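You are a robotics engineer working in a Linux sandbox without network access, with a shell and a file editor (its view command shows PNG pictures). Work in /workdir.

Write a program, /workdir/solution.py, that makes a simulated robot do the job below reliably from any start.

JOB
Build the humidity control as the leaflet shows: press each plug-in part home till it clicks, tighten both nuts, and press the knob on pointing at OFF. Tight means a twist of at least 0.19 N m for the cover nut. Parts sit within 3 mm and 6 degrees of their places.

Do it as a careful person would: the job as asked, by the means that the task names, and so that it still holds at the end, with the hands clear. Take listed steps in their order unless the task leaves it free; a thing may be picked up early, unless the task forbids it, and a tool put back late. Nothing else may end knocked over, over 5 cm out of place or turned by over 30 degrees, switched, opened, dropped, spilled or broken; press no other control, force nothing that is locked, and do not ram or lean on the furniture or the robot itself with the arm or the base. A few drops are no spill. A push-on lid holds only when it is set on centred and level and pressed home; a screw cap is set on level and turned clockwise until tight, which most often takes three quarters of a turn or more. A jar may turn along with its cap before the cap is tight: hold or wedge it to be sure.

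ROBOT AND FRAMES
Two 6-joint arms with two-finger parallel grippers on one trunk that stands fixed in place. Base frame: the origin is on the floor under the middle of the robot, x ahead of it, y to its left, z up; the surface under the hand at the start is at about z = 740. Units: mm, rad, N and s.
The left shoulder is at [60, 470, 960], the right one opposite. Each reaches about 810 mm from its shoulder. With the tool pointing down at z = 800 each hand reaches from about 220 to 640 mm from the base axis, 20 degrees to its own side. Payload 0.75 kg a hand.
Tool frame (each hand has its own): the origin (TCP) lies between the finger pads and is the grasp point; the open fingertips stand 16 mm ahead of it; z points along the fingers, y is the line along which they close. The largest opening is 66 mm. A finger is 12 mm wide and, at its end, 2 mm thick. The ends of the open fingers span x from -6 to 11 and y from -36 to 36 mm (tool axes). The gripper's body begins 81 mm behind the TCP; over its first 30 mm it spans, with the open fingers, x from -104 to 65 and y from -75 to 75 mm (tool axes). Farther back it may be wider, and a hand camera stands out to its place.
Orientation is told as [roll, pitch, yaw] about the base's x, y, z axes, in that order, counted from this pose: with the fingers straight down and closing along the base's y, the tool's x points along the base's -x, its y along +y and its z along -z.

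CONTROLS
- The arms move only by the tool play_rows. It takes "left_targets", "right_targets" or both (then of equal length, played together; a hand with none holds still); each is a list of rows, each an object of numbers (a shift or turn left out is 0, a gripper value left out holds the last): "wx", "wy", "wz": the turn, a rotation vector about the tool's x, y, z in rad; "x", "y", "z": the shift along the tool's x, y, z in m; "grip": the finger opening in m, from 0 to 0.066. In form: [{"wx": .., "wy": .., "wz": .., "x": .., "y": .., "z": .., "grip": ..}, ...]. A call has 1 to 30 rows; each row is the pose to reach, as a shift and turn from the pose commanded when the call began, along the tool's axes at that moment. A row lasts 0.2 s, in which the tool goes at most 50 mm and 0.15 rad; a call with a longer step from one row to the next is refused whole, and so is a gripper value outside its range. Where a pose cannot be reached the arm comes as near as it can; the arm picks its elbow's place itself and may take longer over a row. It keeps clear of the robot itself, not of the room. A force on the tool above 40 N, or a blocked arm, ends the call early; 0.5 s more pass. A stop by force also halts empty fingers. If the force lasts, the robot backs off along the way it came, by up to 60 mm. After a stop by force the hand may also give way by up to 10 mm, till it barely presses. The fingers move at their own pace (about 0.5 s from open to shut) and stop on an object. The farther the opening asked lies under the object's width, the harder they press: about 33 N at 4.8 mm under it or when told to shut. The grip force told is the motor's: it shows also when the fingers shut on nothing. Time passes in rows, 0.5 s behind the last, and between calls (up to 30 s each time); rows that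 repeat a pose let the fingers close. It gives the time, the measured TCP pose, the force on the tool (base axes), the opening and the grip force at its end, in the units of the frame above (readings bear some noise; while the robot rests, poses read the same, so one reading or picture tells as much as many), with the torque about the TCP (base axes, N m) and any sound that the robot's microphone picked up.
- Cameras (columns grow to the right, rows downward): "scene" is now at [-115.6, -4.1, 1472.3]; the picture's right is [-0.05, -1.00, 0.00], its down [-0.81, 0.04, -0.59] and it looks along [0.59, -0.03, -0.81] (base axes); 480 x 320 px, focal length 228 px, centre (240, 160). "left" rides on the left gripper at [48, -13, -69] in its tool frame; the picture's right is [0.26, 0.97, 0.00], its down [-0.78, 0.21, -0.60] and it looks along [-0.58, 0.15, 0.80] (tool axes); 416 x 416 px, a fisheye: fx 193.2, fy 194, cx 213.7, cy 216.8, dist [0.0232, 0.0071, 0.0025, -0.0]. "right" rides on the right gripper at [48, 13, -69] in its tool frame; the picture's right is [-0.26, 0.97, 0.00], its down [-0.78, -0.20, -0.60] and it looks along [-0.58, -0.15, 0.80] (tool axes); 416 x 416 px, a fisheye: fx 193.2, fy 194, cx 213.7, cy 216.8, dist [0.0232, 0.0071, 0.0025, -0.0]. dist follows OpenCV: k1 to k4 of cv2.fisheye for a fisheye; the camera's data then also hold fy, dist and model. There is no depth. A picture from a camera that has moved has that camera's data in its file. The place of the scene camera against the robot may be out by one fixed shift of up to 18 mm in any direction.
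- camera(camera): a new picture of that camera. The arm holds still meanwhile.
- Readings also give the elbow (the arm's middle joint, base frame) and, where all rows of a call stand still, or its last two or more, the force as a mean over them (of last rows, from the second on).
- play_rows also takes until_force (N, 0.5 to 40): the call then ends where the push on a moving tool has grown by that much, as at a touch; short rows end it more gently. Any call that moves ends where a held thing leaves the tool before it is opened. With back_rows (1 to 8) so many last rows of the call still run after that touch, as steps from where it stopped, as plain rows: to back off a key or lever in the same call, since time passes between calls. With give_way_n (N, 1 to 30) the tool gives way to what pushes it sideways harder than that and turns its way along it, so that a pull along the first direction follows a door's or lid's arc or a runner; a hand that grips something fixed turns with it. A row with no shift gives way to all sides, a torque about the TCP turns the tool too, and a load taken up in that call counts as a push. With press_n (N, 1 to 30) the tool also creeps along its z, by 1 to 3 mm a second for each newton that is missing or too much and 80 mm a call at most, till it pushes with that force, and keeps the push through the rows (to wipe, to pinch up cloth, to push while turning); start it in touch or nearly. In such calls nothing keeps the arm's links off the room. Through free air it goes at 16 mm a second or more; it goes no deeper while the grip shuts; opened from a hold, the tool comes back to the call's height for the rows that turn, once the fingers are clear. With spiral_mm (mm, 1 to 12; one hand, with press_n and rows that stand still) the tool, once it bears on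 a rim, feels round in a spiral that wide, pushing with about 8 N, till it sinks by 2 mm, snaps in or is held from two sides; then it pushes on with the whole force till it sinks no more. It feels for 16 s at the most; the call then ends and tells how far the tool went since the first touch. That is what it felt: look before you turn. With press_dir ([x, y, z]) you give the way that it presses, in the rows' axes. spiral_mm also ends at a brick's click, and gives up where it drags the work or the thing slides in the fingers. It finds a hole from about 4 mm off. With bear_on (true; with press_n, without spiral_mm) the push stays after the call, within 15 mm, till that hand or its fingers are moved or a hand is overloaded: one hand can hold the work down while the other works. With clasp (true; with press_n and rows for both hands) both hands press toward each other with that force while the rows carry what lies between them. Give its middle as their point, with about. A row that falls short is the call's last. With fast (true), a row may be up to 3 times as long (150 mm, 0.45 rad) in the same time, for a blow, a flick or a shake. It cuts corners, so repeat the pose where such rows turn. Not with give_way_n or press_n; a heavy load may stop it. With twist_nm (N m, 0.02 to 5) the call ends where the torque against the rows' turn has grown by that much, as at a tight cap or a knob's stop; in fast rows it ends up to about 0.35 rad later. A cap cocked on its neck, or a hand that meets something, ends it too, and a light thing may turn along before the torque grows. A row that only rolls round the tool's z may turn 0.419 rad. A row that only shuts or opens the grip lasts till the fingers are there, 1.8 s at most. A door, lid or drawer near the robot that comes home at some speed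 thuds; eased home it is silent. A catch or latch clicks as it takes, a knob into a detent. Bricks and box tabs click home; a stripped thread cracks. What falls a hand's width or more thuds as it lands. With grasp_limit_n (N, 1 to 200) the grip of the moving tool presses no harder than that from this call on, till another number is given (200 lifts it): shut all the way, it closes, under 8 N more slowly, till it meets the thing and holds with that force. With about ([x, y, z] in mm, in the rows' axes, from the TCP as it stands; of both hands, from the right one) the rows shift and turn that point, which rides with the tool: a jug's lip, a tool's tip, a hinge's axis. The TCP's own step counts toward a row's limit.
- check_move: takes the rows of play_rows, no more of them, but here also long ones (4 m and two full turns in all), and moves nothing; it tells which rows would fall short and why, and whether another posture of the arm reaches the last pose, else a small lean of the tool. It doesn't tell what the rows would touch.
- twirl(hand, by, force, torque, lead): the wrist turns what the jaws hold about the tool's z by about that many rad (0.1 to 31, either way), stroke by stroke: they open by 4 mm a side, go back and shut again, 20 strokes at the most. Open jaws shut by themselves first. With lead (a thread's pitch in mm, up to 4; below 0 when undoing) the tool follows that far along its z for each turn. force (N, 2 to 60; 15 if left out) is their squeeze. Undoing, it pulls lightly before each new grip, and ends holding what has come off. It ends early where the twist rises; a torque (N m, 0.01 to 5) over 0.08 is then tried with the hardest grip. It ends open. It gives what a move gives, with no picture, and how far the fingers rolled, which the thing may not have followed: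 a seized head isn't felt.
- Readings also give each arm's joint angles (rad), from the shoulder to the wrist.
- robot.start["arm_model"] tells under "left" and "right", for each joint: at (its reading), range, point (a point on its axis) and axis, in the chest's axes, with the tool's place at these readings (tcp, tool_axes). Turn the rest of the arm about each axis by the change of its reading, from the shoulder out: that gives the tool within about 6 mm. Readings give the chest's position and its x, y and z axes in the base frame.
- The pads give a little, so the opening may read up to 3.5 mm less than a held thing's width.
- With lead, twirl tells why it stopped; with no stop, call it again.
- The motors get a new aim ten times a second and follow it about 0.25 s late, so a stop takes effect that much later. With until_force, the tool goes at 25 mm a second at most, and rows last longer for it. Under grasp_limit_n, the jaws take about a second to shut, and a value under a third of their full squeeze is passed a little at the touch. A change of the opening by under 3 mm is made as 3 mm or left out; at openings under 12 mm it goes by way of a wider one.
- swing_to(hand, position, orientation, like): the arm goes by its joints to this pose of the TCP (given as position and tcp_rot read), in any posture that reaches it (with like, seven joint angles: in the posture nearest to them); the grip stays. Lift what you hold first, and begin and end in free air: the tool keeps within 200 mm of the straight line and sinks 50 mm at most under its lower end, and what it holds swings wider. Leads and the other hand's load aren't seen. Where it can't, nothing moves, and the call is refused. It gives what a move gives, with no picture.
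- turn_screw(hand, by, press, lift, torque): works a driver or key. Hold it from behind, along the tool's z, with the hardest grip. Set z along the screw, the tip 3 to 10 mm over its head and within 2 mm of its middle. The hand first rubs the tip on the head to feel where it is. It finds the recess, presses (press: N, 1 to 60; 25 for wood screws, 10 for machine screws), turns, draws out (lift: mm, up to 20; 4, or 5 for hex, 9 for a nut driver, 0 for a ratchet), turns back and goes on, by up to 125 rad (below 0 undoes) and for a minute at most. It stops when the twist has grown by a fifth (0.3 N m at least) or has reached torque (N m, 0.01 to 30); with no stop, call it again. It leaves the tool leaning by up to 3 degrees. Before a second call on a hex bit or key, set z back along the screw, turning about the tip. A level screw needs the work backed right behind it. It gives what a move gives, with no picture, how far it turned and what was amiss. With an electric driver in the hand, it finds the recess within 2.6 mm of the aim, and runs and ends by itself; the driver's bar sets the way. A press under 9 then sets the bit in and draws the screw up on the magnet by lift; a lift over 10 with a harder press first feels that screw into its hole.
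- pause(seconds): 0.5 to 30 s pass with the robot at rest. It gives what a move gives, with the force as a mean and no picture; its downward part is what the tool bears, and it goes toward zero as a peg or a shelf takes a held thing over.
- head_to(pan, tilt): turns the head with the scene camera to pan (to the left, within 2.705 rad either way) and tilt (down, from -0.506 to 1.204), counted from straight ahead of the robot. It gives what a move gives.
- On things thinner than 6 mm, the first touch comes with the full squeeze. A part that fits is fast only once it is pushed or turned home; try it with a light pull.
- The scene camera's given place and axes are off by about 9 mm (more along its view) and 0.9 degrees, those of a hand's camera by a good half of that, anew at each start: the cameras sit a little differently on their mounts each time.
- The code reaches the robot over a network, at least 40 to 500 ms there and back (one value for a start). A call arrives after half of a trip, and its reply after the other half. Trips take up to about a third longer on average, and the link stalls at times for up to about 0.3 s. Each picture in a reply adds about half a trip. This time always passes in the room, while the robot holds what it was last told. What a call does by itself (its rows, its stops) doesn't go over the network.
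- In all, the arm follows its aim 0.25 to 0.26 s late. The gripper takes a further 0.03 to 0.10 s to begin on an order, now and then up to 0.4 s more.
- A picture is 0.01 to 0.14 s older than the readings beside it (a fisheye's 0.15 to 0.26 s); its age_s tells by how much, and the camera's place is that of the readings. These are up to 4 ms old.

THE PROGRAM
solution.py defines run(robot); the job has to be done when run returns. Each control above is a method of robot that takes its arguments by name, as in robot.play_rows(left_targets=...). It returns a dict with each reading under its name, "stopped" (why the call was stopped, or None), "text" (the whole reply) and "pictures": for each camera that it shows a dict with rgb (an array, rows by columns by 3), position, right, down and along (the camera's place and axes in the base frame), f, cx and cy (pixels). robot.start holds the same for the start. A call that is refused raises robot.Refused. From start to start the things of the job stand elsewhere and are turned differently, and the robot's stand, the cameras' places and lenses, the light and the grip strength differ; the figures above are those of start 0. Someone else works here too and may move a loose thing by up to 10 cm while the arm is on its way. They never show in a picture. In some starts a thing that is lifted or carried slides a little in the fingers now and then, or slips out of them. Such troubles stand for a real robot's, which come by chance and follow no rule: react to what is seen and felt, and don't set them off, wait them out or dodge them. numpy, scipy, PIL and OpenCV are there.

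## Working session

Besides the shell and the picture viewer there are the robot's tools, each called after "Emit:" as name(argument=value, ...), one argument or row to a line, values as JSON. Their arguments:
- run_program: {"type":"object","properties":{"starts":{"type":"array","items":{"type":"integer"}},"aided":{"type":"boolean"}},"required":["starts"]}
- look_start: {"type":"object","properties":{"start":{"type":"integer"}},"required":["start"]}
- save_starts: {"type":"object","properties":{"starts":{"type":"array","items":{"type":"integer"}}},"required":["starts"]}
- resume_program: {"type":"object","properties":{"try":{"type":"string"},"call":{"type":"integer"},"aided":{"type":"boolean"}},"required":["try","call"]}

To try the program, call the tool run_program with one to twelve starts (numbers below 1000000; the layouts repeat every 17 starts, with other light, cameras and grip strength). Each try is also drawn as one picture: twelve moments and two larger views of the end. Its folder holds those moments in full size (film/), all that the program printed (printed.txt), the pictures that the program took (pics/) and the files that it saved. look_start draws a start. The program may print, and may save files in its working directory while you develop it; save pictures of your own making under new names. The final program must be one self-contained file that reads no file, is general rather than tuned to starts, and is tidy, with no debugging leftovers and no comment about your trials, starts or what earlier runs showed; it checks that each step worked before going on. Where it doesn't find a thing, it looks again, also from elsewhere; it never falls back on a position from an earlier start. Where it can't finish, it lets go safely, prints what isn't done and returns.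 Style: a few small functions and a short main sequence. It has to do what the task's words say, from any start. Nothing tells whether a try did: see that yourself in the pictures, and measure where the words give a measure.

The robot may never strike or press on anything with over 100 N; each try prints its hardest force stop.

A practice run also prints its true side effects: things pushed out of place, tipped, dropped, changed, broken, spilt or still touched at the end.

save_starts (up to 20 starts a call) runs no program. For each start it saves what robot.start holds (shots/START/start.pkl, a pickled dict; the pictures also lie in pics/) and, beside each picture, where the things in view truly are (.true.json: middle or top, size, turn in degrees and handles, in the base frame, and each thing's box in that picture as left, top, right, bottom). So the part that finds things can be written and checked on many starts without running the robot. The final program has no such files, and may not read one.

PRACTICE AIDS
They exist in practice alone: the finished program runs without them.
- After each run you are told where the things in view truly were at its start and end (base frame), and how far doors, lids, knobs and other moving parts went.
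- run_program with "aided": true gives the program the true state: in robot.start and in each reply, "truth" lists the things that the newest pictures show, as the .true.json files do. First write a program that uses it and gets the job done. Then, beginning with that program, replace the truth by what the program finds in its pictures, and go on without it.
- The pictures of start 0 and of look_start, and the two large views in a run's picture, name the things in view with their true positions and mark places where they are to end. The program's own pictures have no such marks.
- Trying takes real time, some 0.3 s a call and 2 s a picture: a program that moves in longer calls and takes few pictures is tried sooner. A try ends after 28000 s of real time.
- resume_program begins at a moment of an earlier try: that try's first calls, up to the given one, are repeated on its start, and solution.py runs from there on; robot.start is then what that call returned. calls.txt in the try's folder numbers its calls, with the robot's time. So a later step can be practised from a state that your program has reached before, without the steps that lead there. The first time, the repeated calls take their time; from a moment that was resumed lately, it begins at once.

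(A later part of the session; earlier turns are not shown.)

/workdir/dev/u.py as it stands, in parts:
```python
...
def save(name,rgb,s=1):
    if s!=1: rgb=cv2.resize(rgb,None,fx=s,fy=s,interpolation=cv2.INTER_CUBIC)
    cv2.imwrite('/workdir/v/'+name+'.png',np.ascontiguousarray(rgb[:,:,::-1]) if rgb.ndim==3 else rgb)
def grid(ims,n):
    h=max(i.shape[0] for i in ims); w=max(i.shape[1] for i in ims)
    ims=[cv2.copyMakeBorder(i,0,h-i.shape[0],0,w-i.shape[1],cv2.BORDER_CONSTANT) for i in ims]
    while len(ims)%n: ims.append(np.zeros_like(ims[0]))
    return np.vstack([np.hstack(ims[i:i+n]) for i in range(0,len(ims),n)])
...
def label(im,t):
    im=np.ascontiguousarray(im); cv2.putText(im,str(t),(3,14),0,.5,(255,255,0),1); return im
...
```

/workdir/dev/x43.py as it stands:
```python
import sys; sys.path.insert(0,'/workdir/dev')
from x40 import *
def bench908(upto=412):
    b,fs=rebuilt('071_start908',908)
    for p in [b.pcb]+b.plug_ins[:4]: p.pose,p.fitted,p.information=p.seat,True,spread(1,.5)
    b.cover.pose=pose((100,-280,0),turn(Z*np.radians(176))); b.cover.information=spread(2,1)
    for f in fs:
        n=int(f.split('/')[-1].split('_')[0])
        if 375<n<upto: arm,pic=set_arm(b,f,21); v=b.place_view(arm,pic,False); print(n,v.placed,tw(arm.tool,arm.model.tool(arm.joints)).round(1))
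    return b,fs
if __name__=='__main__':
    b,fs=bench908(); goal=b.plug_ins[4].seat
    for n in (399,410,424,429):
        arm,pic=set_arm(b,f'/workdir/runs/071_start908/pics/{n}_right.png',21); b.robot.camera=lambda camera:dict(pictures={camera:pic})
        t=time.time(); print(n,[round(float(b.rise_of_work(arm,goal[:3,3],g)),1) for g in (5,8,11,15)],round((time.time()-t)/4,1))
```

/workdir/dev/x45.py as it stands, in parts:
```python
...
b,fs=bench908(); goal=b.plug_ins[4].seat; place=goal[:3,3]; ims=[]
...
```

View /workdir/v/a1025.png

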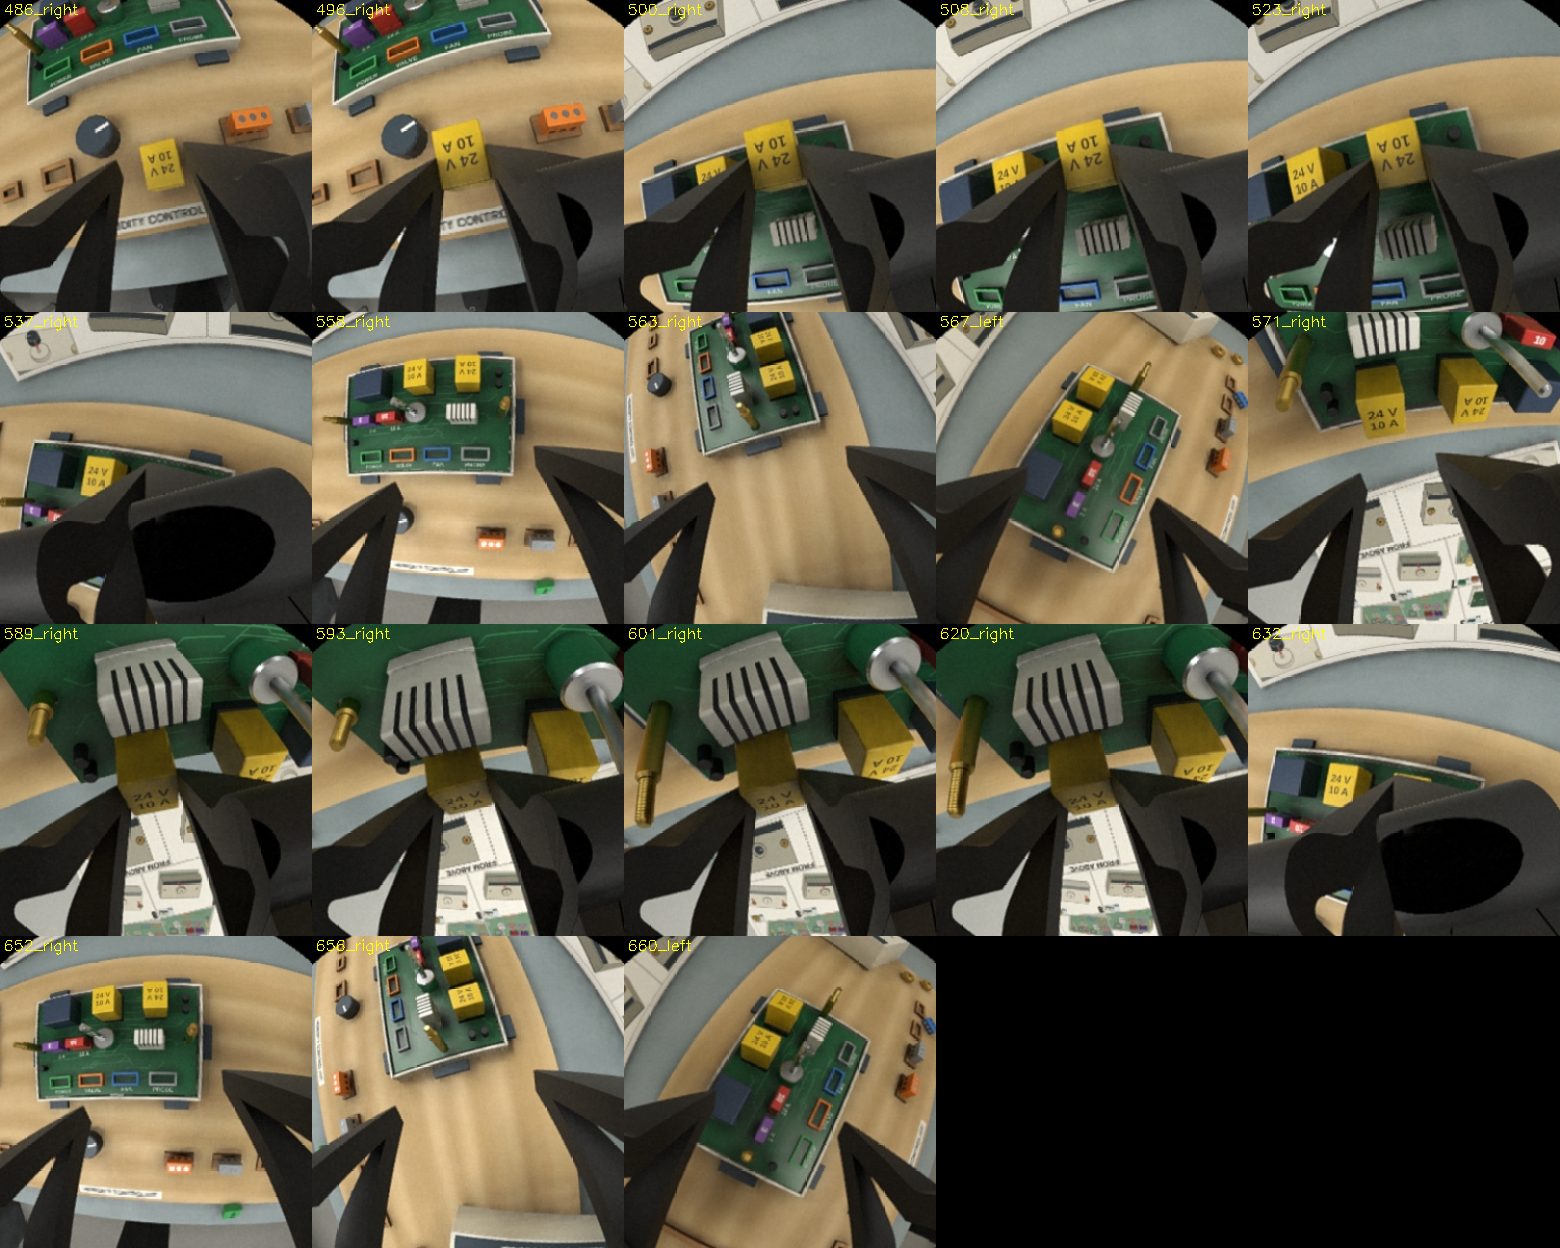

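```bash
cd /workdir; cat dev/x45.py | head -60; python - <<'E'
import glob
for run,p in (('076_start1025',537),('076_start1034',442)):
    fs=sorted(int(f.split('/')[-1].split('_')[0]) for f in glob.glob(f'runs/{run}/pics/*.png'))[3:]
    calls=[l.split() for l in open(f'runs/{run}/calls.txt')]
    cams=[int(c[0]) for c in calls if c[3]=='camera']
    n=cams[fs.index(p)]
    print(run,n,[(c[0],round(float(c[1])-float(b[1]),1),c[3][:2]) for b,c in zip(calls[n-30:n+16],calls[n-29:n+17])])
E
grep -h "did not click" runs/0[4-7]*/printed.txt | sort | uniq -c; grep -l "did not get tight" runs/0[4-7]*/printed.txt
```

```text
import sys; sys.path.insert(0,'/workdir/dev')
from x43 import *
b,fs=bench908(); goal=b.plug_ins[4].seat; place=goal[:3,3]; ims=[]
for f in ('071_start908/pics/399_right.png','071_start908/pics/410_right.png','071_start908/pics/424_right.png','074_start908/pics/425_right.png'):
    arm,pic=set_arm(b,'/workdir/runs/'+f,21); view=View(pic); view.camera,view.riders=arm.tool@arm.model.mount,riders(arm)
    fitted=[p for p in b.parts if p.fitted]; print(f,arm.tool[:3,3].round(1)); best=None
    for rise,reach,tl in itertools.product((0,4,8.3),(16,30),(0,1)):
        d=unit((place-CASE_PLACE)*(1,1,0)); M=twisted(np.eye(4),np.r_[0,0,rise,tl*rise/150*np.cross(d,Z)],place)
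        g=[(p.shape,M@p.pose) for p in fitted]
        ft=Fit([view],g,b.things(*fitted),spread(1.5,(3,3,.5)),reach,place+rise*Z); m=ft.pose@inverse(fitted[0].pose)
        print('  ',rise,reach,tl,round(ft.score,2),ft.count,(apply(m,place)-place).round(1),tw(m,np.eye(4))[3:].round(1))
        if best is None or ft.score>best[0]: best=ft.score,m
    ims.append(draw(view,[(p.shape,best[1]@p.pose) for p in fitted],1,sp=3))
save('a',grid(ims,4))
076_start1025 489 [('461', 0.1, 'ca'), ('462', 1.2, 'pl'), ('463', 0.8, 'pl'), ('464', 0.9, 'pl'), ('465', 0.8, 'pl'), ('466', 2.2, 'pl'), ('467', 1.6, 'pl'), ('468', 1.7, 'pl'), ('469', 2.0, 'pl'), ('470', 2.0, 'pl'), ('471', 1.6, 'pl'), ('472', 3.2, 'pl'), ('473', 1.6, 'pl'), ('474', 1.1, 'pl'), ('475', 1.0, 'pl'), ('476', 0.1, 'ca'), ('477', 2.3, 'pl'), ('478', 0.8, 'pl'), ('479', 0.8, 'pl'), ('480', 2.0, 'pl'), ('481', 1.9, 'pl'), ('482', 2.1, 'pl'), ('483', 0.9, 'pl'), ('484', 1.2, 'pl'), ('485', 1.2, 'pl'), ('486', 1.4, 'pl'), ('487', 2.2, 'pl'), ('488', 0.8, 'pl'), ('489', 0.1, 'ca'), ('490', 2.1, 'pl'), ('491', 1.0, 'pl'), ('492', 0.8, 'pl'), ('493', 0.8, 'pl'), ('494', 0.8, 'pl'), ('495', 0.8, 'pl'), ('496', 0.8, 'pl'), ('497', 1.6, 'pl'), ('498', 2.0, 'pl'), ('499', 1.9, 'pl'), ('500', 1.8, 'pl'), ('501', 3.4, 'pl'), ('502', 1.8, 'pl'), ('503', 0.8, 'sw'), ('504', 1.8, 'pl'), ('505', 1.4, 'pl'), ('506', 1.4, 'pl')]
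076_start1034 397 [('369', 1.9, 'pl'), ('370', 1.0, 'pl'), ('371', 0.8, 'pl'), ('372', 1.1, 'pl'), ('373', 0.2, 'ca'), ('374', 1.6, 'pl'), ('375', 1.0, 'pl'), ('376', 2.9, 'pl'), ('377', 1.7, 'pl'), ('378', 1.8, 'pl'), ('379', 2.1, 'pl'), ('380', 2.1, 'pl'), ('381', 2.9, 'pl'), ('382', 1.7, 'pl'), ('383', 1.3, 'pl'), ('384', 1.3, 'pl'), ('385', 1.1, 'pl'), ('386', 0.2, 'ca'), ('387', 2.5, 'pl'), ('388', 1.9, 'pl'), ('389', 2.1, 'pl'), ('390', 1.3, 'pl'), ('391', 1.1, 'pl'), ('392', 1.3, 'pl'), ('393', 1.5, 'pl'), ('394', 2.2, 'pl'), ('395', 3.0, 'pl'), ('396', 1.0, 'pl'), ('397', 0.1, 'ca'), ('398', 1.9, 'pl'), ('399', 1.3, 'pl'), ('400', 0.9, 'pl'), ('401', 0.9, 'pl'), ('402', 0.9, 'pl'), ('403', 1.9, 'pl'), ('404', 1.9, 'pl'), ('405', 1.9, 'pl'), ('406', 2.0, 'pl'), ('407', 3.6, 'pl'), ('408', 1.9, 'pl'), ('409', 0.9, 'sw'), ('410', 1.3, 'pl'), ('411', 1.5, 'pl'), ('412', 1.5, 'pl'), ('413', 0.9, 'pl'), ('414', 6.5, 'pl')]
      3 orange plug: the orange plug did not click
      4 second relay: the second relay did not click
runs/076_start1020/printed.txt
```

```bash
cd /workdir; cat > solution.py <<'E'
import numpy as np
from scipy.spatial.transform import Rotation


def show(tag, r):
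    print(tag, r["right_position"], r.get("right_mean force", r["right_contact_force"]), r["right_joint angles"], repr(r.get("heard")), r.get("stopped"))


def truth(robot):
    for cam in ("scene", "right"):
        r = robot.camera(camera=cam)
        t = r.get("truth")
        for th in (t if isinstance(t, list) else t.get("things", [])):
            if any(k in str(th.get("name")) for k in ("relay", "case", "circuit")):
                print("   ", cam, {k: v for k, v in th.items() if k not in ("box", "size", "handles")})


def run(robot):
    r = robot.start
    print(r["text"][:1500])
    show("start", r)
    try:
        truth(robot)
    except Exception as e:
        print("no truth", e, str(robot.start.get("truth"))[:1500])
    for k in range(14):
        axes = Rotation.from_euler("xyz", r["right_tcp_rot"]).as_matrix() * (-1, 1, -1)
        d = -axes[2] * 0.003
        row = dict(x=d[0], y=d[1], z=d[2])
        r = robot.play_rows(right_targets=[row] * 4)
        show(k, r)
        if r["stopped"] or r.get("heard"):
            print(r["text"][:800])
            break
    try:
        truth(robot)
    except Exception as e:
        print("no truth", e)
E
```

```text
(no output)
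```

Emit:
resume_program(
  try="076_start1034",
  call=406,
  aided=true,
)

```text
start 1034: the program ran to its end; ended at 733 s after 7 calls; force stops 0; side effects: hs relay0 is still touched; picture: runs/077_start1034/film.png
truly, at the start (base frame, mm): circuit board middle [540.0, 295.0, 796.0], turned -90.0 degrees; control cover middle [556.0, -290.0, 783.0], turned -64.0 degrees; plug-in relay middle [620.0, 161.0, 763.0], turned -31.0 degrees; plug-in relay middle [320.0, 127.0, 763.0], turned -175.0 degrees; purple fuse middle [455.0, 168.0, 756.0], turned 129.0 degrees; red fuse middle [418.0, 274.0, 756.0], turned 17.0 degrees; humidity sensor middle [417.0, 141.0, 759.0], turned 22.0 degrees; green terminal plug middle [334.0, -132.0, 758.0], turned -124.0 degrees; orange terminal plug middle [346.0, -85.0, 758.0], turned -99.0 degrees; blue terminal plug middle [333.0, -207.0, 758.0], turned 24.0 degrees; grey terminal plug middle [375.0, -100.0, 765.0], turned -90.0 degrees; cover nut middle [414.0, -350.0, 749.0], turned -178.0 degrees; cover nut middle [324.0, -277.0, 758.0], turned 169.0 degrees; control knob middle [381.0, 9.0, 762.0], turned 1.0 degrees; control kit board middle [470.0, 40.0, 750.0], turned -90.0 degrees; control case middle [515.0, 40.0, 787.0], turned -90.0 degrees
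truly, at the end (base frame, mm): circuit board middle [514.0, 39.0, 800.0], turned -90.0 degrees; control cover middle [556.0, -290.0, 783.0], turned -64.0 degrees; plug-in relay middle [550.0, -15.0, 786.0], turned -90.0 degrees; plug-in relay middle [550.0, 34.0, 786.0], turned 89.0 degrees; purple fuse middle [512.0, 99.0, 780.0], turned 88.0 degrees; red fuse middle [512.0, 69.0, 780.0], turned 89.0 degrees; humidity sensor middle [510.0, -9.0, 784.0], turned 90.0 degrees; green terminal plug middle [334.0, -132.0, 758.0], turned -124.0 degrees; orange terminal plug middle [346.0, -86.0, 758.0], turned -99.0 degrees; blue terminal plug middle [333.0, -208.0, 758.0], turned 24.0 degrees; grey terminal plug middle [375.0, -100.0, 765.0], turned -90.0 degrees; cover nut middle [414.0, -351.0, 749.0], turned -177.0 degrees; cover nut middle [324.0, -277.0, 758.0], turned 169.0 degrees; control knob middle [381.0, 9.0, 762.0], turned 1.0 degrees; control case middle [515.0, 39.0, 787.0], turned -90.0 degrees; control kit board middle [470.0, 40.0, 750.0], turned -90.0 degrees
0, 'tilt': 0, 'foot_top_z': [764.0, 836.0]}
    right {'name': 'plug-in relay', 'centre': [550.0, -16.0, 787.0], 'yaw': -90.0, 'tilt': 9, 'foot_top_z': [768.0, 806.0]}
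    right {'name': 'plug-in relay', 'centre': [550.0, 34.0, 786.0], 'yaw': 89.0, 'tilt': 1, 'foot_top_z': [768.0, 803.0]}
    right {'name': 'control case', 'centre': [515.0, 39.0, 787.0], 'yaw': -90.0, 'tilt': 0, 'foot_top_z': [752.0, 823.0]}
0 [547.6, -18.9, 819.2] [2.6, 3.05, 36.78] [0.71, 0.965, 0.0, 0.909, 0.175, 0.764, 2.763] None None
1 [547.7, -18.2, 819.1] [-0.05, 0.55, 37.21] [0.71, 0.965, 0.0, 0.909, 0.176, 0.761, 2.763] None None
2 [547.4, -17.2, 818.7] [0.4, 1.52, 35.77] [0.712, 0.967, 0.0, 0.909, 0.176, 0.754, 2.763] 'snap' None
time: 732.3
left_position: [246.3, 469.5, 1008.9]
left_tcp_rot: [0.002, -0.007, 0.0]
left_contact_force: [0.4, -0.1, -0.5]
left_mean force: [-0.04, -0.07, -0.24]
left_wrist_torque: [-0.02, 0.01, 0.02]
left_opening: 36.9
left_gripper_force: 0.0
left_joint angles: [0.005, -0.574, 0.0, 2.265, -0.002, 1.445, 0.003]
left_elbow: [-53.0, 470.9, 1244.0]
right_position: [547.4, -17.2, 818.7]
right_tcp_rot: [0.026, 0.529, -2.14]
right_contact_force: [1.2, 1.7, 35.9]
right_mean force: [0.4, 1.52, 35.77]
right_wrist_torque: [0.16, -0.06, 0.03]
right_opening: 0.0
right_gripper_force: 26.0
right_joint angles: [0.712, 0.967, 0.0, 0.909, 0.176, 0.754, 2.763]
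right_elbow: [271.9, -286.0, 1080.8]
right joints allow a turn about the tool's z of: [0.175, -5.76]
chest position: [-0.4, 0.2, 959.9]
chest axes: [
    scene {'name': 'circuit board', 'centre': [514.0, 39.0, 800.0], 'yaw': -90.0, 'tilt': 0, 'foot_top_z': [764.0, 836.0]}
    scene {'name': 'plug-in relay', 'centre': [550.0, -15.0, 786.0], 'yaw': -90.0, 'tilt': 4, 'foot_top_z': [768.0, 805.0]}
    scene {'name': 'plug-in relay', 'centre': [550.0, 34.0, 786.0], 'yaw': 89.0, 'tilt': 1, 'foot_top_z': [768.0, 803.0]}
    scene {'name': 'control case', 'centre': [515.0, 39.0, 787.0], 'yaw': -90.0, 'tilt': 0, 'foot_top_z': [752.0, 823.0]}
    right {'name': 'circuit board', 'centre': [514.0, 39.0, 800.0], 'yaw': -90.0, 'tilt': 0, 'foot_top_z': [764.0, 836.0]}
    right {'name': 'plug-in relay', 'centre': [550.0, -15.0, 786.0], 'yaw': -90.0, 'tilt': 4, 'foot_top_z': [768.0, 804.0]}
    right {'name': 'plug-in relay', 'centre': [550.0, 34.0, 786.0], 'yaw': 89.0, 'tilt': 1, 'foot_top_z': [768.0, 803.0]}
    right {'name': 'control case', 'centre': [515.0, 39.0, 787.0], 'yaw': -90.0, 'tilt': 0, 'foot_top_z': [752.0, 823.0]}
```

```bash
cd /workdir; cp bak/solution_076.py solution.py; head -40 runs/077_start1034/printed.txt | cut -c 1-220 | grep -v left_; cd dev; python - <<'E'
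import glob,cv2
from u import *
ns=[842,861,938,943,949,962,1157,1344,1522,1896,2108,2466]
fs=[glob.glob(f'/workdir/runs/076_start1020/pics/{n}_*.png')[0] for n in ns]
ims=[label(cv2.resize(cv2.imread(f)[80:290,110:320,::-1],(390,390),interpolation=cv2.INTER_CUBIC),f.split('/')[-1][:-4]) for f in fs]
save('a',grid(ims,4))
E
grep -n "^STIFF\|^TIGHT\|^WRIST\|^THREAD\|^STUD_TOP\|^STROKE\|^PINCH\|^FOOT\|^COVER_\|TIGHT,\|THREAD" ../src/[a-d]*.py; ls ../runs/076_start1020/film
```

```text
time: 727.2
right_position: [547.5, -19.2, 819.4]
right_tcp_rot: [0.023, 0.522, -2.143]
right_contact_force: [-1.7, -1.0, 33.3]
right_mean force: [-2.09, -0.85, 32.58]
right_wrist_torque: [0.37, -0.24, -0.05]
right_opening: 0.0
right_gripper_force: 26.0
right_joint angles: [0.71, 0.963, 0.0, 0.911, 0.176, 0.764, 2.763]
right_elbow: [273.0, -286.8, 1081.9]
right joints allow a turn about the tool's z of: [0.175, -5.76]
chest position: [-0.4, 0.3, 959.9]
chest axes: [[1.0, 0.0, 0.0004], [0.0, 1.0, -0.0002], [-0.0004, 0.0002, 1.0]]
head pan, tilt: [-0.124, 0.84]
start [547.5, -19.2, 819.4] [-2.09, -0.85, 32.58] [0.71, 0.963, 0.0, 0.911, 0.176, 0.764, 2.763] None None
    scene {'name': 'circuit board', 'centre': [514.0, 39.0, 800.0], 'yaw': -90.0, 'tilt': 0, 'foot_top_z': [764.0, 836.0]}
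    scene {'name': 'plug-in relay', 'centre': [550.0, -16.0, 787.0], 'yaw': -90.0, 'tilt': 9, 'foot_top_z': [768.0, 806.0]}
    scene {'name': 'plug-in relay', 'centre': [550.0, 34.0, 786.0], 'yaw': 89.0, 'tilt': 1, 'foot_top_z': [768.0, 803.0]}
    scene {'name': 'control case', 'centre': [515.0, 39.0, 787.0], 'yaw': -90.0, 'tilt': 0, 'foot_top_z': [752.0, 823.0]}
    right {'name': 'circuit board', 'centre': [514.0, 39.0, 800.0], 'yaw': -90.0, 'tilt': 0, 'foot_top_z': [764.0, 836.0]}
    right {'name': 'plug-in relay', 'centre': [550.0, -16.0, 787.0], 'yaw': -90.0, 'tilt': 9, 'foot_top_z': [768.0, 806.0]}
    right {'name': 'plug-in relay', 'centre': [550.0, 34.0, 786.0], 'yaw': 89.0, 'tilt': 1, 'foot_top_z': [768.0, 803.0]}
    right {'name': 'control case', 'centre': [515.0, 39.0, 787.0], 'yaw': -90.0, 'tilt': 0, 'foot_top_z': [752.0, 823.0]}
0 [547.6, -18.9, 819.2] [2.6, 3.05, 36.78] [0.71, 0.965, 0.0, 0.909, 0.175, 0.764, 2.763] None None
1 [547.7, -18.2, 819.1] [-0.05, 0.55, 37.21] [0.71, 0.965, 0.0, 0.909, 0.176, 0.761, 2.763] None None
2 [547.4, -17.2, 818.7] [0.4, 1.52, 35.77] [0.712, 0.967, 0.0, 0.909, 0.176, 0.754, 2.763] 'snap' None
time: 732.3
../src/b_models.py:18:SHAFT_DEPTH, THREAD, TIGHT, STROKE_OPENING = 10, 4, 0.21, 37
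../src/d_kinematics.py:8:STIFFNESS, WRIST_FRICTION = np.array([100, 250, 290, 80, 80, 10]), 0.1
00_0s.png
01_74s.png
02_209s.png
03_402s.png
04_769s.png
05_1055s.png
06_1451s.png
07_1980s.png
08_2702s.png
09_3155s.png
10_3683s.png
11_4243s.png
```

View /workdir/v/a.png

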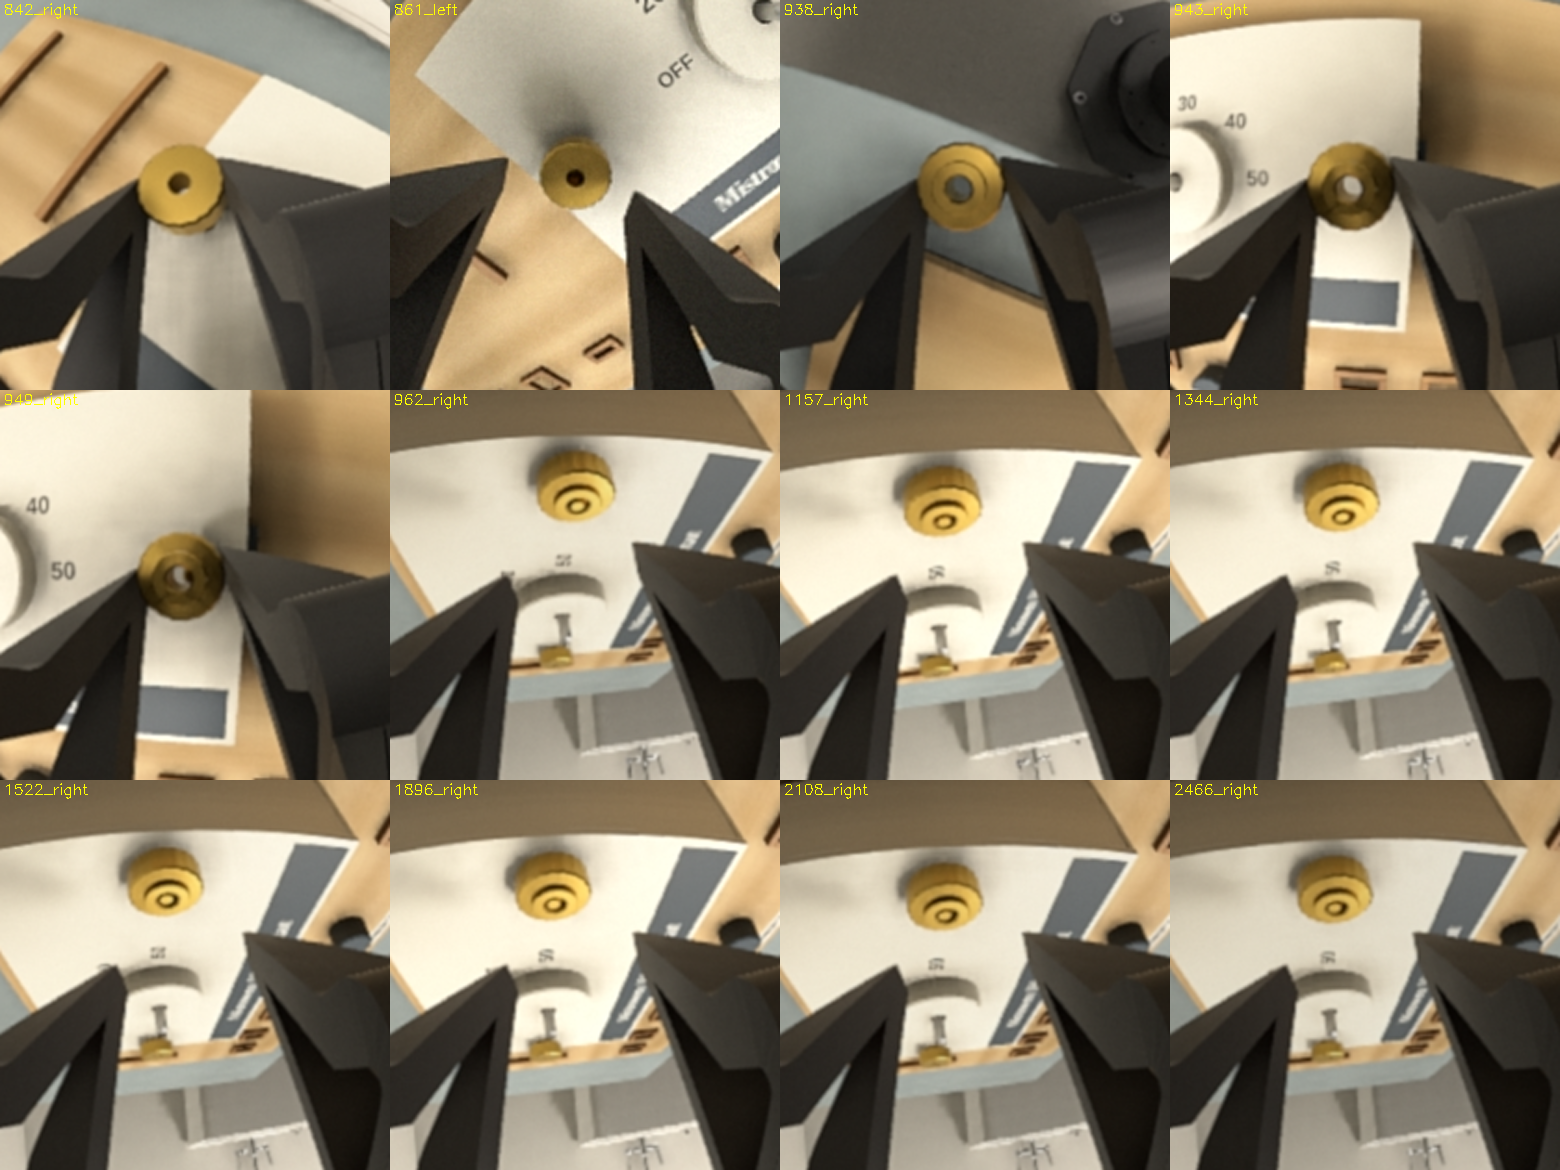

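```bash
cd /workdir; sed -n '/^def detect/,/^def pointing/p' src/h_search.py; grep -n "^def \|^class " src/h_search.py; cat dev/x43.py | head -50; sed -n '/^def nut_shape/,/^$/p' src/b_models.py; sed -n 8,20p src/b_models.py; sed -n '/^def plan/,$p' src/g_plan.py
```

```text
def detect(part, novelties, others, last=None):
    """Fits of the part to what is new in the views, and near its last pose if given, the likeliest first."""
    ground, fits, least = Relief(others), [], -0.15
    guesses = [(place, flat) for place in likely_places(part, novelties, ground, 3) for flat in (True, False)]
    for place, flat in guesses + ([] if last is None else [(apply(last, part.middle), None)]):
        if not part.small and any(fit.merit > 1 for fit in fits):
            break
        near = sorted((n for n in novelties if n.at(part.colour, place + 6 * Z)[1]),
                      key=lambda n: np.linalg.norm(n.view.camera[:3, 3] - place))[:5]
        for at in [] if not near else [last] if flat is None else likely_poses(part, near, ground, place, flat):
            if outline_scores(part, near, at[None])[0] > least:
                fit = sharpened(part, at, [n.view for n in near], others, ground)
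                outline = outline_scores(part, near, fit.pose[None])[0]
                fit.merit = fit.score + 0.5 * min(outline, 0.8) + 0.05 * bool(flat)
                fits, least = fits + [fit], max(least, outline - 0.3)
    return sorted(fits, key=lambda fit: -fit.merit)
9:class Novelty:
83:def likely_places(part, novelties, ground, count):
98:def lying(part, axes, places, ground):
111:def likely_poses(part, novelties, ground, place, flat):
132:def outline_scores(part, novelties, poses):
137:def distinct(part, poses, count):
147:def pointer_light(at, views):
160:def pointing(knob, at, views):
174:def sharpened(part, at, views, others, ground):
192:def detect(part, novelties, others, last=None):
import sys; sys.path.insert(0,'/workdir/dev')
from x40 import *
def bench908(upto=412):
    b,fs=rebuilt('071_start908',908)
    for p in [b.pcb]+b.plug_ins[:4]: p.pose,p.fitted,p.information=p.seat,True,spread(1,.5)
    b.cover.pose=pose((100,-280,0),turn(Z*np.radians(176))); b.cover.information=spread(2,1)
    for f in fs:
        n=int(f.split('/')[-1].split('_')[0])
        if 375<n<upto: arm,pic=set_arm(b,f,21); v=b.place_view(arm,pic,False); print(n,v.placed,tw(arm.tool,arm.model.tool(arm.joints)).round(1))
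    return b,fs
if __name__=='__main__':
    b,fs=bench908(); goal=b.plug_ins[4].seat
    for n in (399,410,424,429):
        arm,pic=set_arm(b,f'/workdir/runs/071_start908/pics/{n}_right.png',21); b.robot.camera=lambda camera:dict(pictures={camera:pic})
        t=time.time(); print(n,[round(float(b.rise_of_work(arm,goal[:3,3],g)),1) for g in (5,8,11,15)],round((time.time()-t)/4,1))
def nut_shape():
    return Shape([disc(0, 0, 12.35, (3, 12.7), BRASS, 24), disc(0, 0, 7.3, (0, 3), BRASS),
                  disc(0, 0, 3.2, (-0.05, 12.75), BLACK, 12)], 0.5)

WHITE, BLACK, SLOT, NAVY, SLATE = (220, 214, 200), (54, 52, 48), (65, 65, 62), (63, 72, 77), (72, 81, 86)
STEEL, BRASS, YELLOW = (140, 136, 132), (175, 138, 58), (228, 190, 52)
RED, PURPLE, GREEN, ORANGE = (205, 62, 54), (135, 84, 162), (80, 170, 98), (236, 134, 61)
BLUE, GREY = (62, 113, 184), (168, 171, 174)
BACKDROP = np.array([170.0, 160.0, 135.0])
LENS_CIRCLE = 222

TABLE_TOP, BOARD_SIZE, LEAFLET_FROM, WALL_HEIGHT = -12, (320, 760), 215, 400
CASE_PLACE, STAND_PLACE, PCB_LEVEL, COVER_LEVEL = (45, 0, 0), (70, 255, 8), 12, 7.5
STUDS, STUD_TOP, SOCKET_FLOOR, COVER_TOP, KNOB_LEVEL = (86, -86), 71, 3.6, 52, 64.5
SHAFT_DEPTH, THREAD, TIGHT, STROKE_OPENING = 10, 4, 0.21, 37
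KNOB_HEIGHT, FOOT, FINGERTIP, PINCH = 19.8, 6, 15, np.array([3.7, 0, 13.5])

def plan(arms, part, relief, goals):
    """The next move on the cheapest way to a goal: arm, grasp, opening, the pose to carry the part to, and
    whether that is a goal; None if there is no way. If an arm holds the part, the way begins with that hold."""
    holder = next((arm for arm in arms if arm.load is part), None)
    ways, widths, way_costs = ways_to_hold(part, arms[0].hand, holder)
    starts, start_gaps, start_costs = starting_poses(part, holder)
    places, place_costs = resting_places(part, relief)
    states = np.concatenate([starts, goals, places])
    first_goal, first_place = len(starts), len(starts) + len(goals)
    gaps = np.r_[start_gaps, [RELEASE_GAP] * len(goals), [TAKE_GAP] * len(places)]
    costs = np.empty((len(states), len(arms), len(ways)), np.float32)
    for i, state in enumerate(states):
        tools, floor = state @ ways, TABLE_TOP if i < first_place else 0.5
        rise = 35 if i < first_goal else part.rise if i < first_place else 45
        costs[i] = [posture_cost(arm, tools, floor, rise) + way_costs + mistrust(part, tools) for arm in arms]
        if i < first_goal:
            costs[i] += start_costs[i] + (tools[:, 2, 1] / 0.5) ** 4
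    checked = np.zeros(len(states), bool)
    if holder:
        costs[0], checked[0] = np.inf, True
        costs[0, arms.index(holder), -1] = 0
        costs[1:, 1 - arms.index(holder), -1] = np.inf
    while route := cheapest_route(costs.reshape(len(states), -1), first_goal, first_place, place_costs + REGRASP_COST):
        fresh = next((state for state, _ in route if not checked[state]), None)
        if fresh is not None:
            add_crowding(costs[fresh], arms, relief, states[fresh] @ ways, widths + gaps[fresh])
            checked[fresh] = True
            continue
        (start, action), (end, _) = route[:2]
        side, way = divmod(action, len(ways))
        rises = [max(relief.headroom(part, states[start]), 0 if holder else LIFT),
                 part.rise + 4 if end < first_place else 25]
        over = shifted(states[[start, end]], np.outer(rises, Z))
        if part.small or level_crossing(arms[side], part, inverse(ways[way]), *over, relief) is not None:
            grasp = inverse(part.pose) @ states[start] @ ways[way]
            return arms[side], grasp, widths[way] + gaps[start], states[end], end < first_place
        costs[end, side, way] = np.inf


def cheapest_route(costs, first_goal, first_place, place_costs):
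    """(state, grasp) pairs from a start to a goal, where costs[state, grasp] is paid at both ends of each move."""
    to_go = np.full((5, len(costs)), np.inf)
    to_go[:, first_goal:first_place] = 0
    holding = [(costs + to_go[0, :, None]).min(0)]
    for stops in range(1, len(to_go)):
        to_go[stops, first_place:] = (costs[first_place:] + holding[-1]).min(1) + place_costs
        holding.append((costs + to_go[stops, :, None]).min(0))
    state = (costs[:first_goal] + holding[-1]).min(1).argmin()
    if not np.isfinite(costs[state] + holding[-1]).any():
        return None
    route = []
    for stops in reversed(range(len(to_go))):
        route.append((state, (costs[state] + holding[stops]).argmin()))
        state = (costs[:, route[-1][1]] + to_go[stops]).argmin()
        if state < first_place:
            return route + [(state, None)]
```

```bash
cd /workdir; sed -n '/^def sharpened/,/^def detect/p' src/h_search.py; cat dev/x40.py | head -40; sed -n '/^def starting_poses/,/^def plan/p' src/g_plan.py | head -70
```

```text
def sharpened(part, at, views, others, ground):
    """An edge fit from a rough pose; what lies about flat on level ground is taken to lie flat."""
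    middle = apply(at, part.middle)
    prior = spread(2, 6) if part.small else spread(6, 3)
    fit = Fit(views, [(part.shape, at)], others, prior, 6 if part.small else 14, middle, 1.5 if part.small else 4)
    if part.name == "knob":
        fit.pose = pointing(part, fit.pose, views)
    lean = np.cross(fit.pose[:3, :3] @ part.face(fit.pose[2, :3]), Z)
    [flat], [loose] = lying(part, turn([lean]) @ fit.pose[:3, :3], apply(fit.pose, part.middle)[None], ground)
    if loose < 0.5 and np.linalg.norm(lean) < 0.25:
        flat_prior = spread((1.5, 1.5, 0.3), (0.3, 0.3, 5))
        flat_fit = Fit(views, [(part.shape, flat)], others, flat_prior, 4, middle, 1.5 if part.small else 4)
        if flat_fit.score > fit.score - 0.05:
            fit, prior = flat_fit, flat_prior
    fit.information = fit.information + prior
    return fit


def detect(part, novelties, others, last=None):
"offline: rebuild the calibration from a try's pictures; where is the case in each picture"
import sys; sys.path.insert(0,'/workdir/dev')
from h import *
class Refused(Exception): pass
class Fake:
    Refused=Refused
    def swing_to(s,**k): raise Refused('offline')
def pics_of(run): return sorted([f for f in glob.glob(f'/workdir/runs/{run}/pics/*.png') if not f.split('/')[-1].startswith('000')],key=lambda f:int(f.split('/')[-1].split('_')[0]))
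def set_arm(b,f,opening=25):
    pic=load_pic(f); arm=b.arms['right' in f.split('/')[-1]]
    arm.joints=backward(arm.sign,View(pic).camera@inverse(arm.seat)); arm.opening=opening; return arm,pic
def rebuilt(run,st):
    r=Fake(); r.start=pickle.load(open(f'/workdir/shots/{st}/start.pkl','rb')); b=Bench(r); fs=pics_of(run)
    for k,f in enumerate(fs[:14]):
        arm,pic=set_arm(b,f,(66,40,66,20)[k%7%4]); b.place_view(arm,pic,k%7<4)
    return b,fs[14:]
if __name__=='__main__':
    b,fs=rebuilt('071_start908',908)
    for p in [b.pcb]+b.plug_ins[:4]: p.pose,p.fitted=p.seat,True
    asm=[(p.shape,p.pose) for p in [b.case,b.pcb]+b.plug_ins[:4]]; ims=[]
    for f in fs:
        n=int(f.split('/')[-1].split('_')[0])
        if not 375<n<490: continue
        arm,pic=set_arm(b,f); v=View(pic); v.camera=arm.model.tool(arm.joints)@arm.model.mount
        w,k=finger_solids(22); v.riders=[(Shape(w+k,50),inverse(arm.model.mount))]
        best=None
        for dy,dz in itertools.product((0,-8,-16),(0,5)):
            g=[(s,pose((0,dy,dz))@a) for s,a in asm]
            ft=Fit([v],g,[(KIT,np.eye(4))],spread(6,2),20,np.array([45.,0,20]))
            if best is None or ft.score>best.score: best=ft
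        tool=arm.model.tool(arm.joints); rel=b.relief()
        pts=apply(tool,np.vstack([arm.hand.fingers(22),arm.hand.palm])); gap=[int((pts[:,2:]>rel.layers[rel.cells(pts)]).all(0).sum())]
        print(n,'tool',tool[:3,3].round(1),'tilt',tilt(tool).round(),'cam',v.camera[:3,3].round(),'fit',round(best.score,2),best.count,tw(best.pose,asm[0][1]).round(1),'free layers',gap)
        if 395<n<460: ims.append(label(draw(v,asm+[(KIT,np.eye(4))],1,sp=3),str(n)))
    save('a',grid(ims,4))
def starting_poses(part, held):
    """Poses at which to aim a grasp, with the play in the fingers and the cost of each. The fingers square up
    a part that lies askew, and can take it a little high."""
    skews = (0, -10, 10, -20, 20, -30, 30) if len(part.twins) == 2 and not held else (0,)
    skew, high = np.array(list(itertools.product(skews, (0, 2) if part.small and not held else (0,)))).T
    poses = [twisted(part.pose, np.r_[0, 0, h, 0, 0, np.radians(s)], part.centre) for s, h in zip(skew, high)]
    return np.array(poses), TAKE_GAP + 0.35 * np.abs(skew) - 1.5 * high, 1.5 * (skew / 10) ** 2 + 1.5 * high


def mistrust(part, tools):
    """A cost for each tool pose that is like one that has failed."""
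    cost = np.zeros(tools.shape[:-2])
    for miss in part.misses:
        near = np.linalg.norm(tools[..., :3, 3] - miss[:3, 3], axis=-1) < 12
        cost += 3.5 * near * (np.sum(tools[..., :3, :3] * miss[:3, :3], (-2, -1)) > 2.95)
    return cost


def level_crossing(arm, part, hold, start, end, relief):
    """Joint angles that carry a large part from one pose to another without tipping it; None if there are none."""
    twist, share = difference(end, start), np.linspace(0, 1, 21)[:, None]
    arch, inward = np.sqrt(4 * share * (1 - share)), unit((arm.shoulder - start[:3, 3]) * (1, 1, 0))
    straight = np.linspace(*arm.joints_for(np.array([start, end]) @ inverse(hold)), 21)
    routes = [straight - lift * arch * (0, 1, 0, 0, -0.5, 0) for lift in (0.04, 0.08, 0.12)]
    spins = twist[3:], twist[3:] - 2 * np.pi * unit(twist[3:])
    for spin, bow, rise, lag in itertools.product(spins, (0, 50, 100, 150), (0, 25, 50, 75), (1, 2)):
        places = start[:3, 3] + share ** lag * twist[:3] + arch * (bow * inward + rise * Z)
        routes.append(arm.joints_for(pose(places, turn(share * spin) @ start[:3, :3]) @ inverse(hold)))
    best, least = None, 1000
    for joints in routes:
        loads, steps = arm.drift @ arm.model.tool(joints) @ hold, np.diff(joints, axis=0)
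        lean, room = 180 - tilt(loads), np.minimum(slack(joints) + 0.08, 0.3) * ~near_body(arm, joints)
        if np.abs(steps).max() < 0.8 and lean.max() < lean[0] + 15 and room[1:].min() > 0:
            points = apply(loads[1:], part.skin[::3])
            crowding = 10 * relief.crowding(points) + 0.3 * np.minimum(relief.crowding(points - 20 * Z), 6)
            length = np.linalg.norm(np.diff(loads[:, :3, 3], axis=0), axis=1).sum()
            cost = np.sum(0.2 / room[1:] + crowding) + 5 * np.sum(steps ** 2) + length / 100 + lean.mean() / 2
            best, least = (joints[1:], cost) if cost < least else (best, least)
    return best


def ways_to_hold(part, hand, holder):
    """Tool poses on the part, with the width and the cost of each; a present hold comes last."""
    if holder:
        ways = np.concatenate([part.grasps, [inverse(holder.hold)]])
        return ways, np.r_[part.widths, holder.opening], np.r_[part.costs, 0]
    if part.small:
        return part.grasps, part.widths, part.costs
    own = Relief([(part.shape, np.eye(4))])
    crowding = [hand.crowding(own, way, width + TAKE_GAP) for way, width in zip(part.grasps, part.widths)]
    return part.grasps, part.widths, part.costs + crowding


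def add_crowding(costs, arms, relief, tools, openings):
    """Add to each arm's row of costs how near its hand comes to things."""
    for arm, row in zip(arms, costs):
        open_to = np.flatnonzero(np.isfinite(row))
        for some in np.array_split(open_to, 1 + len(open_to) // 40):
            row[some] += arm.hand.crowding(relief, tools[some], openings[some])


def plan(arms, part, relief, goals):
```

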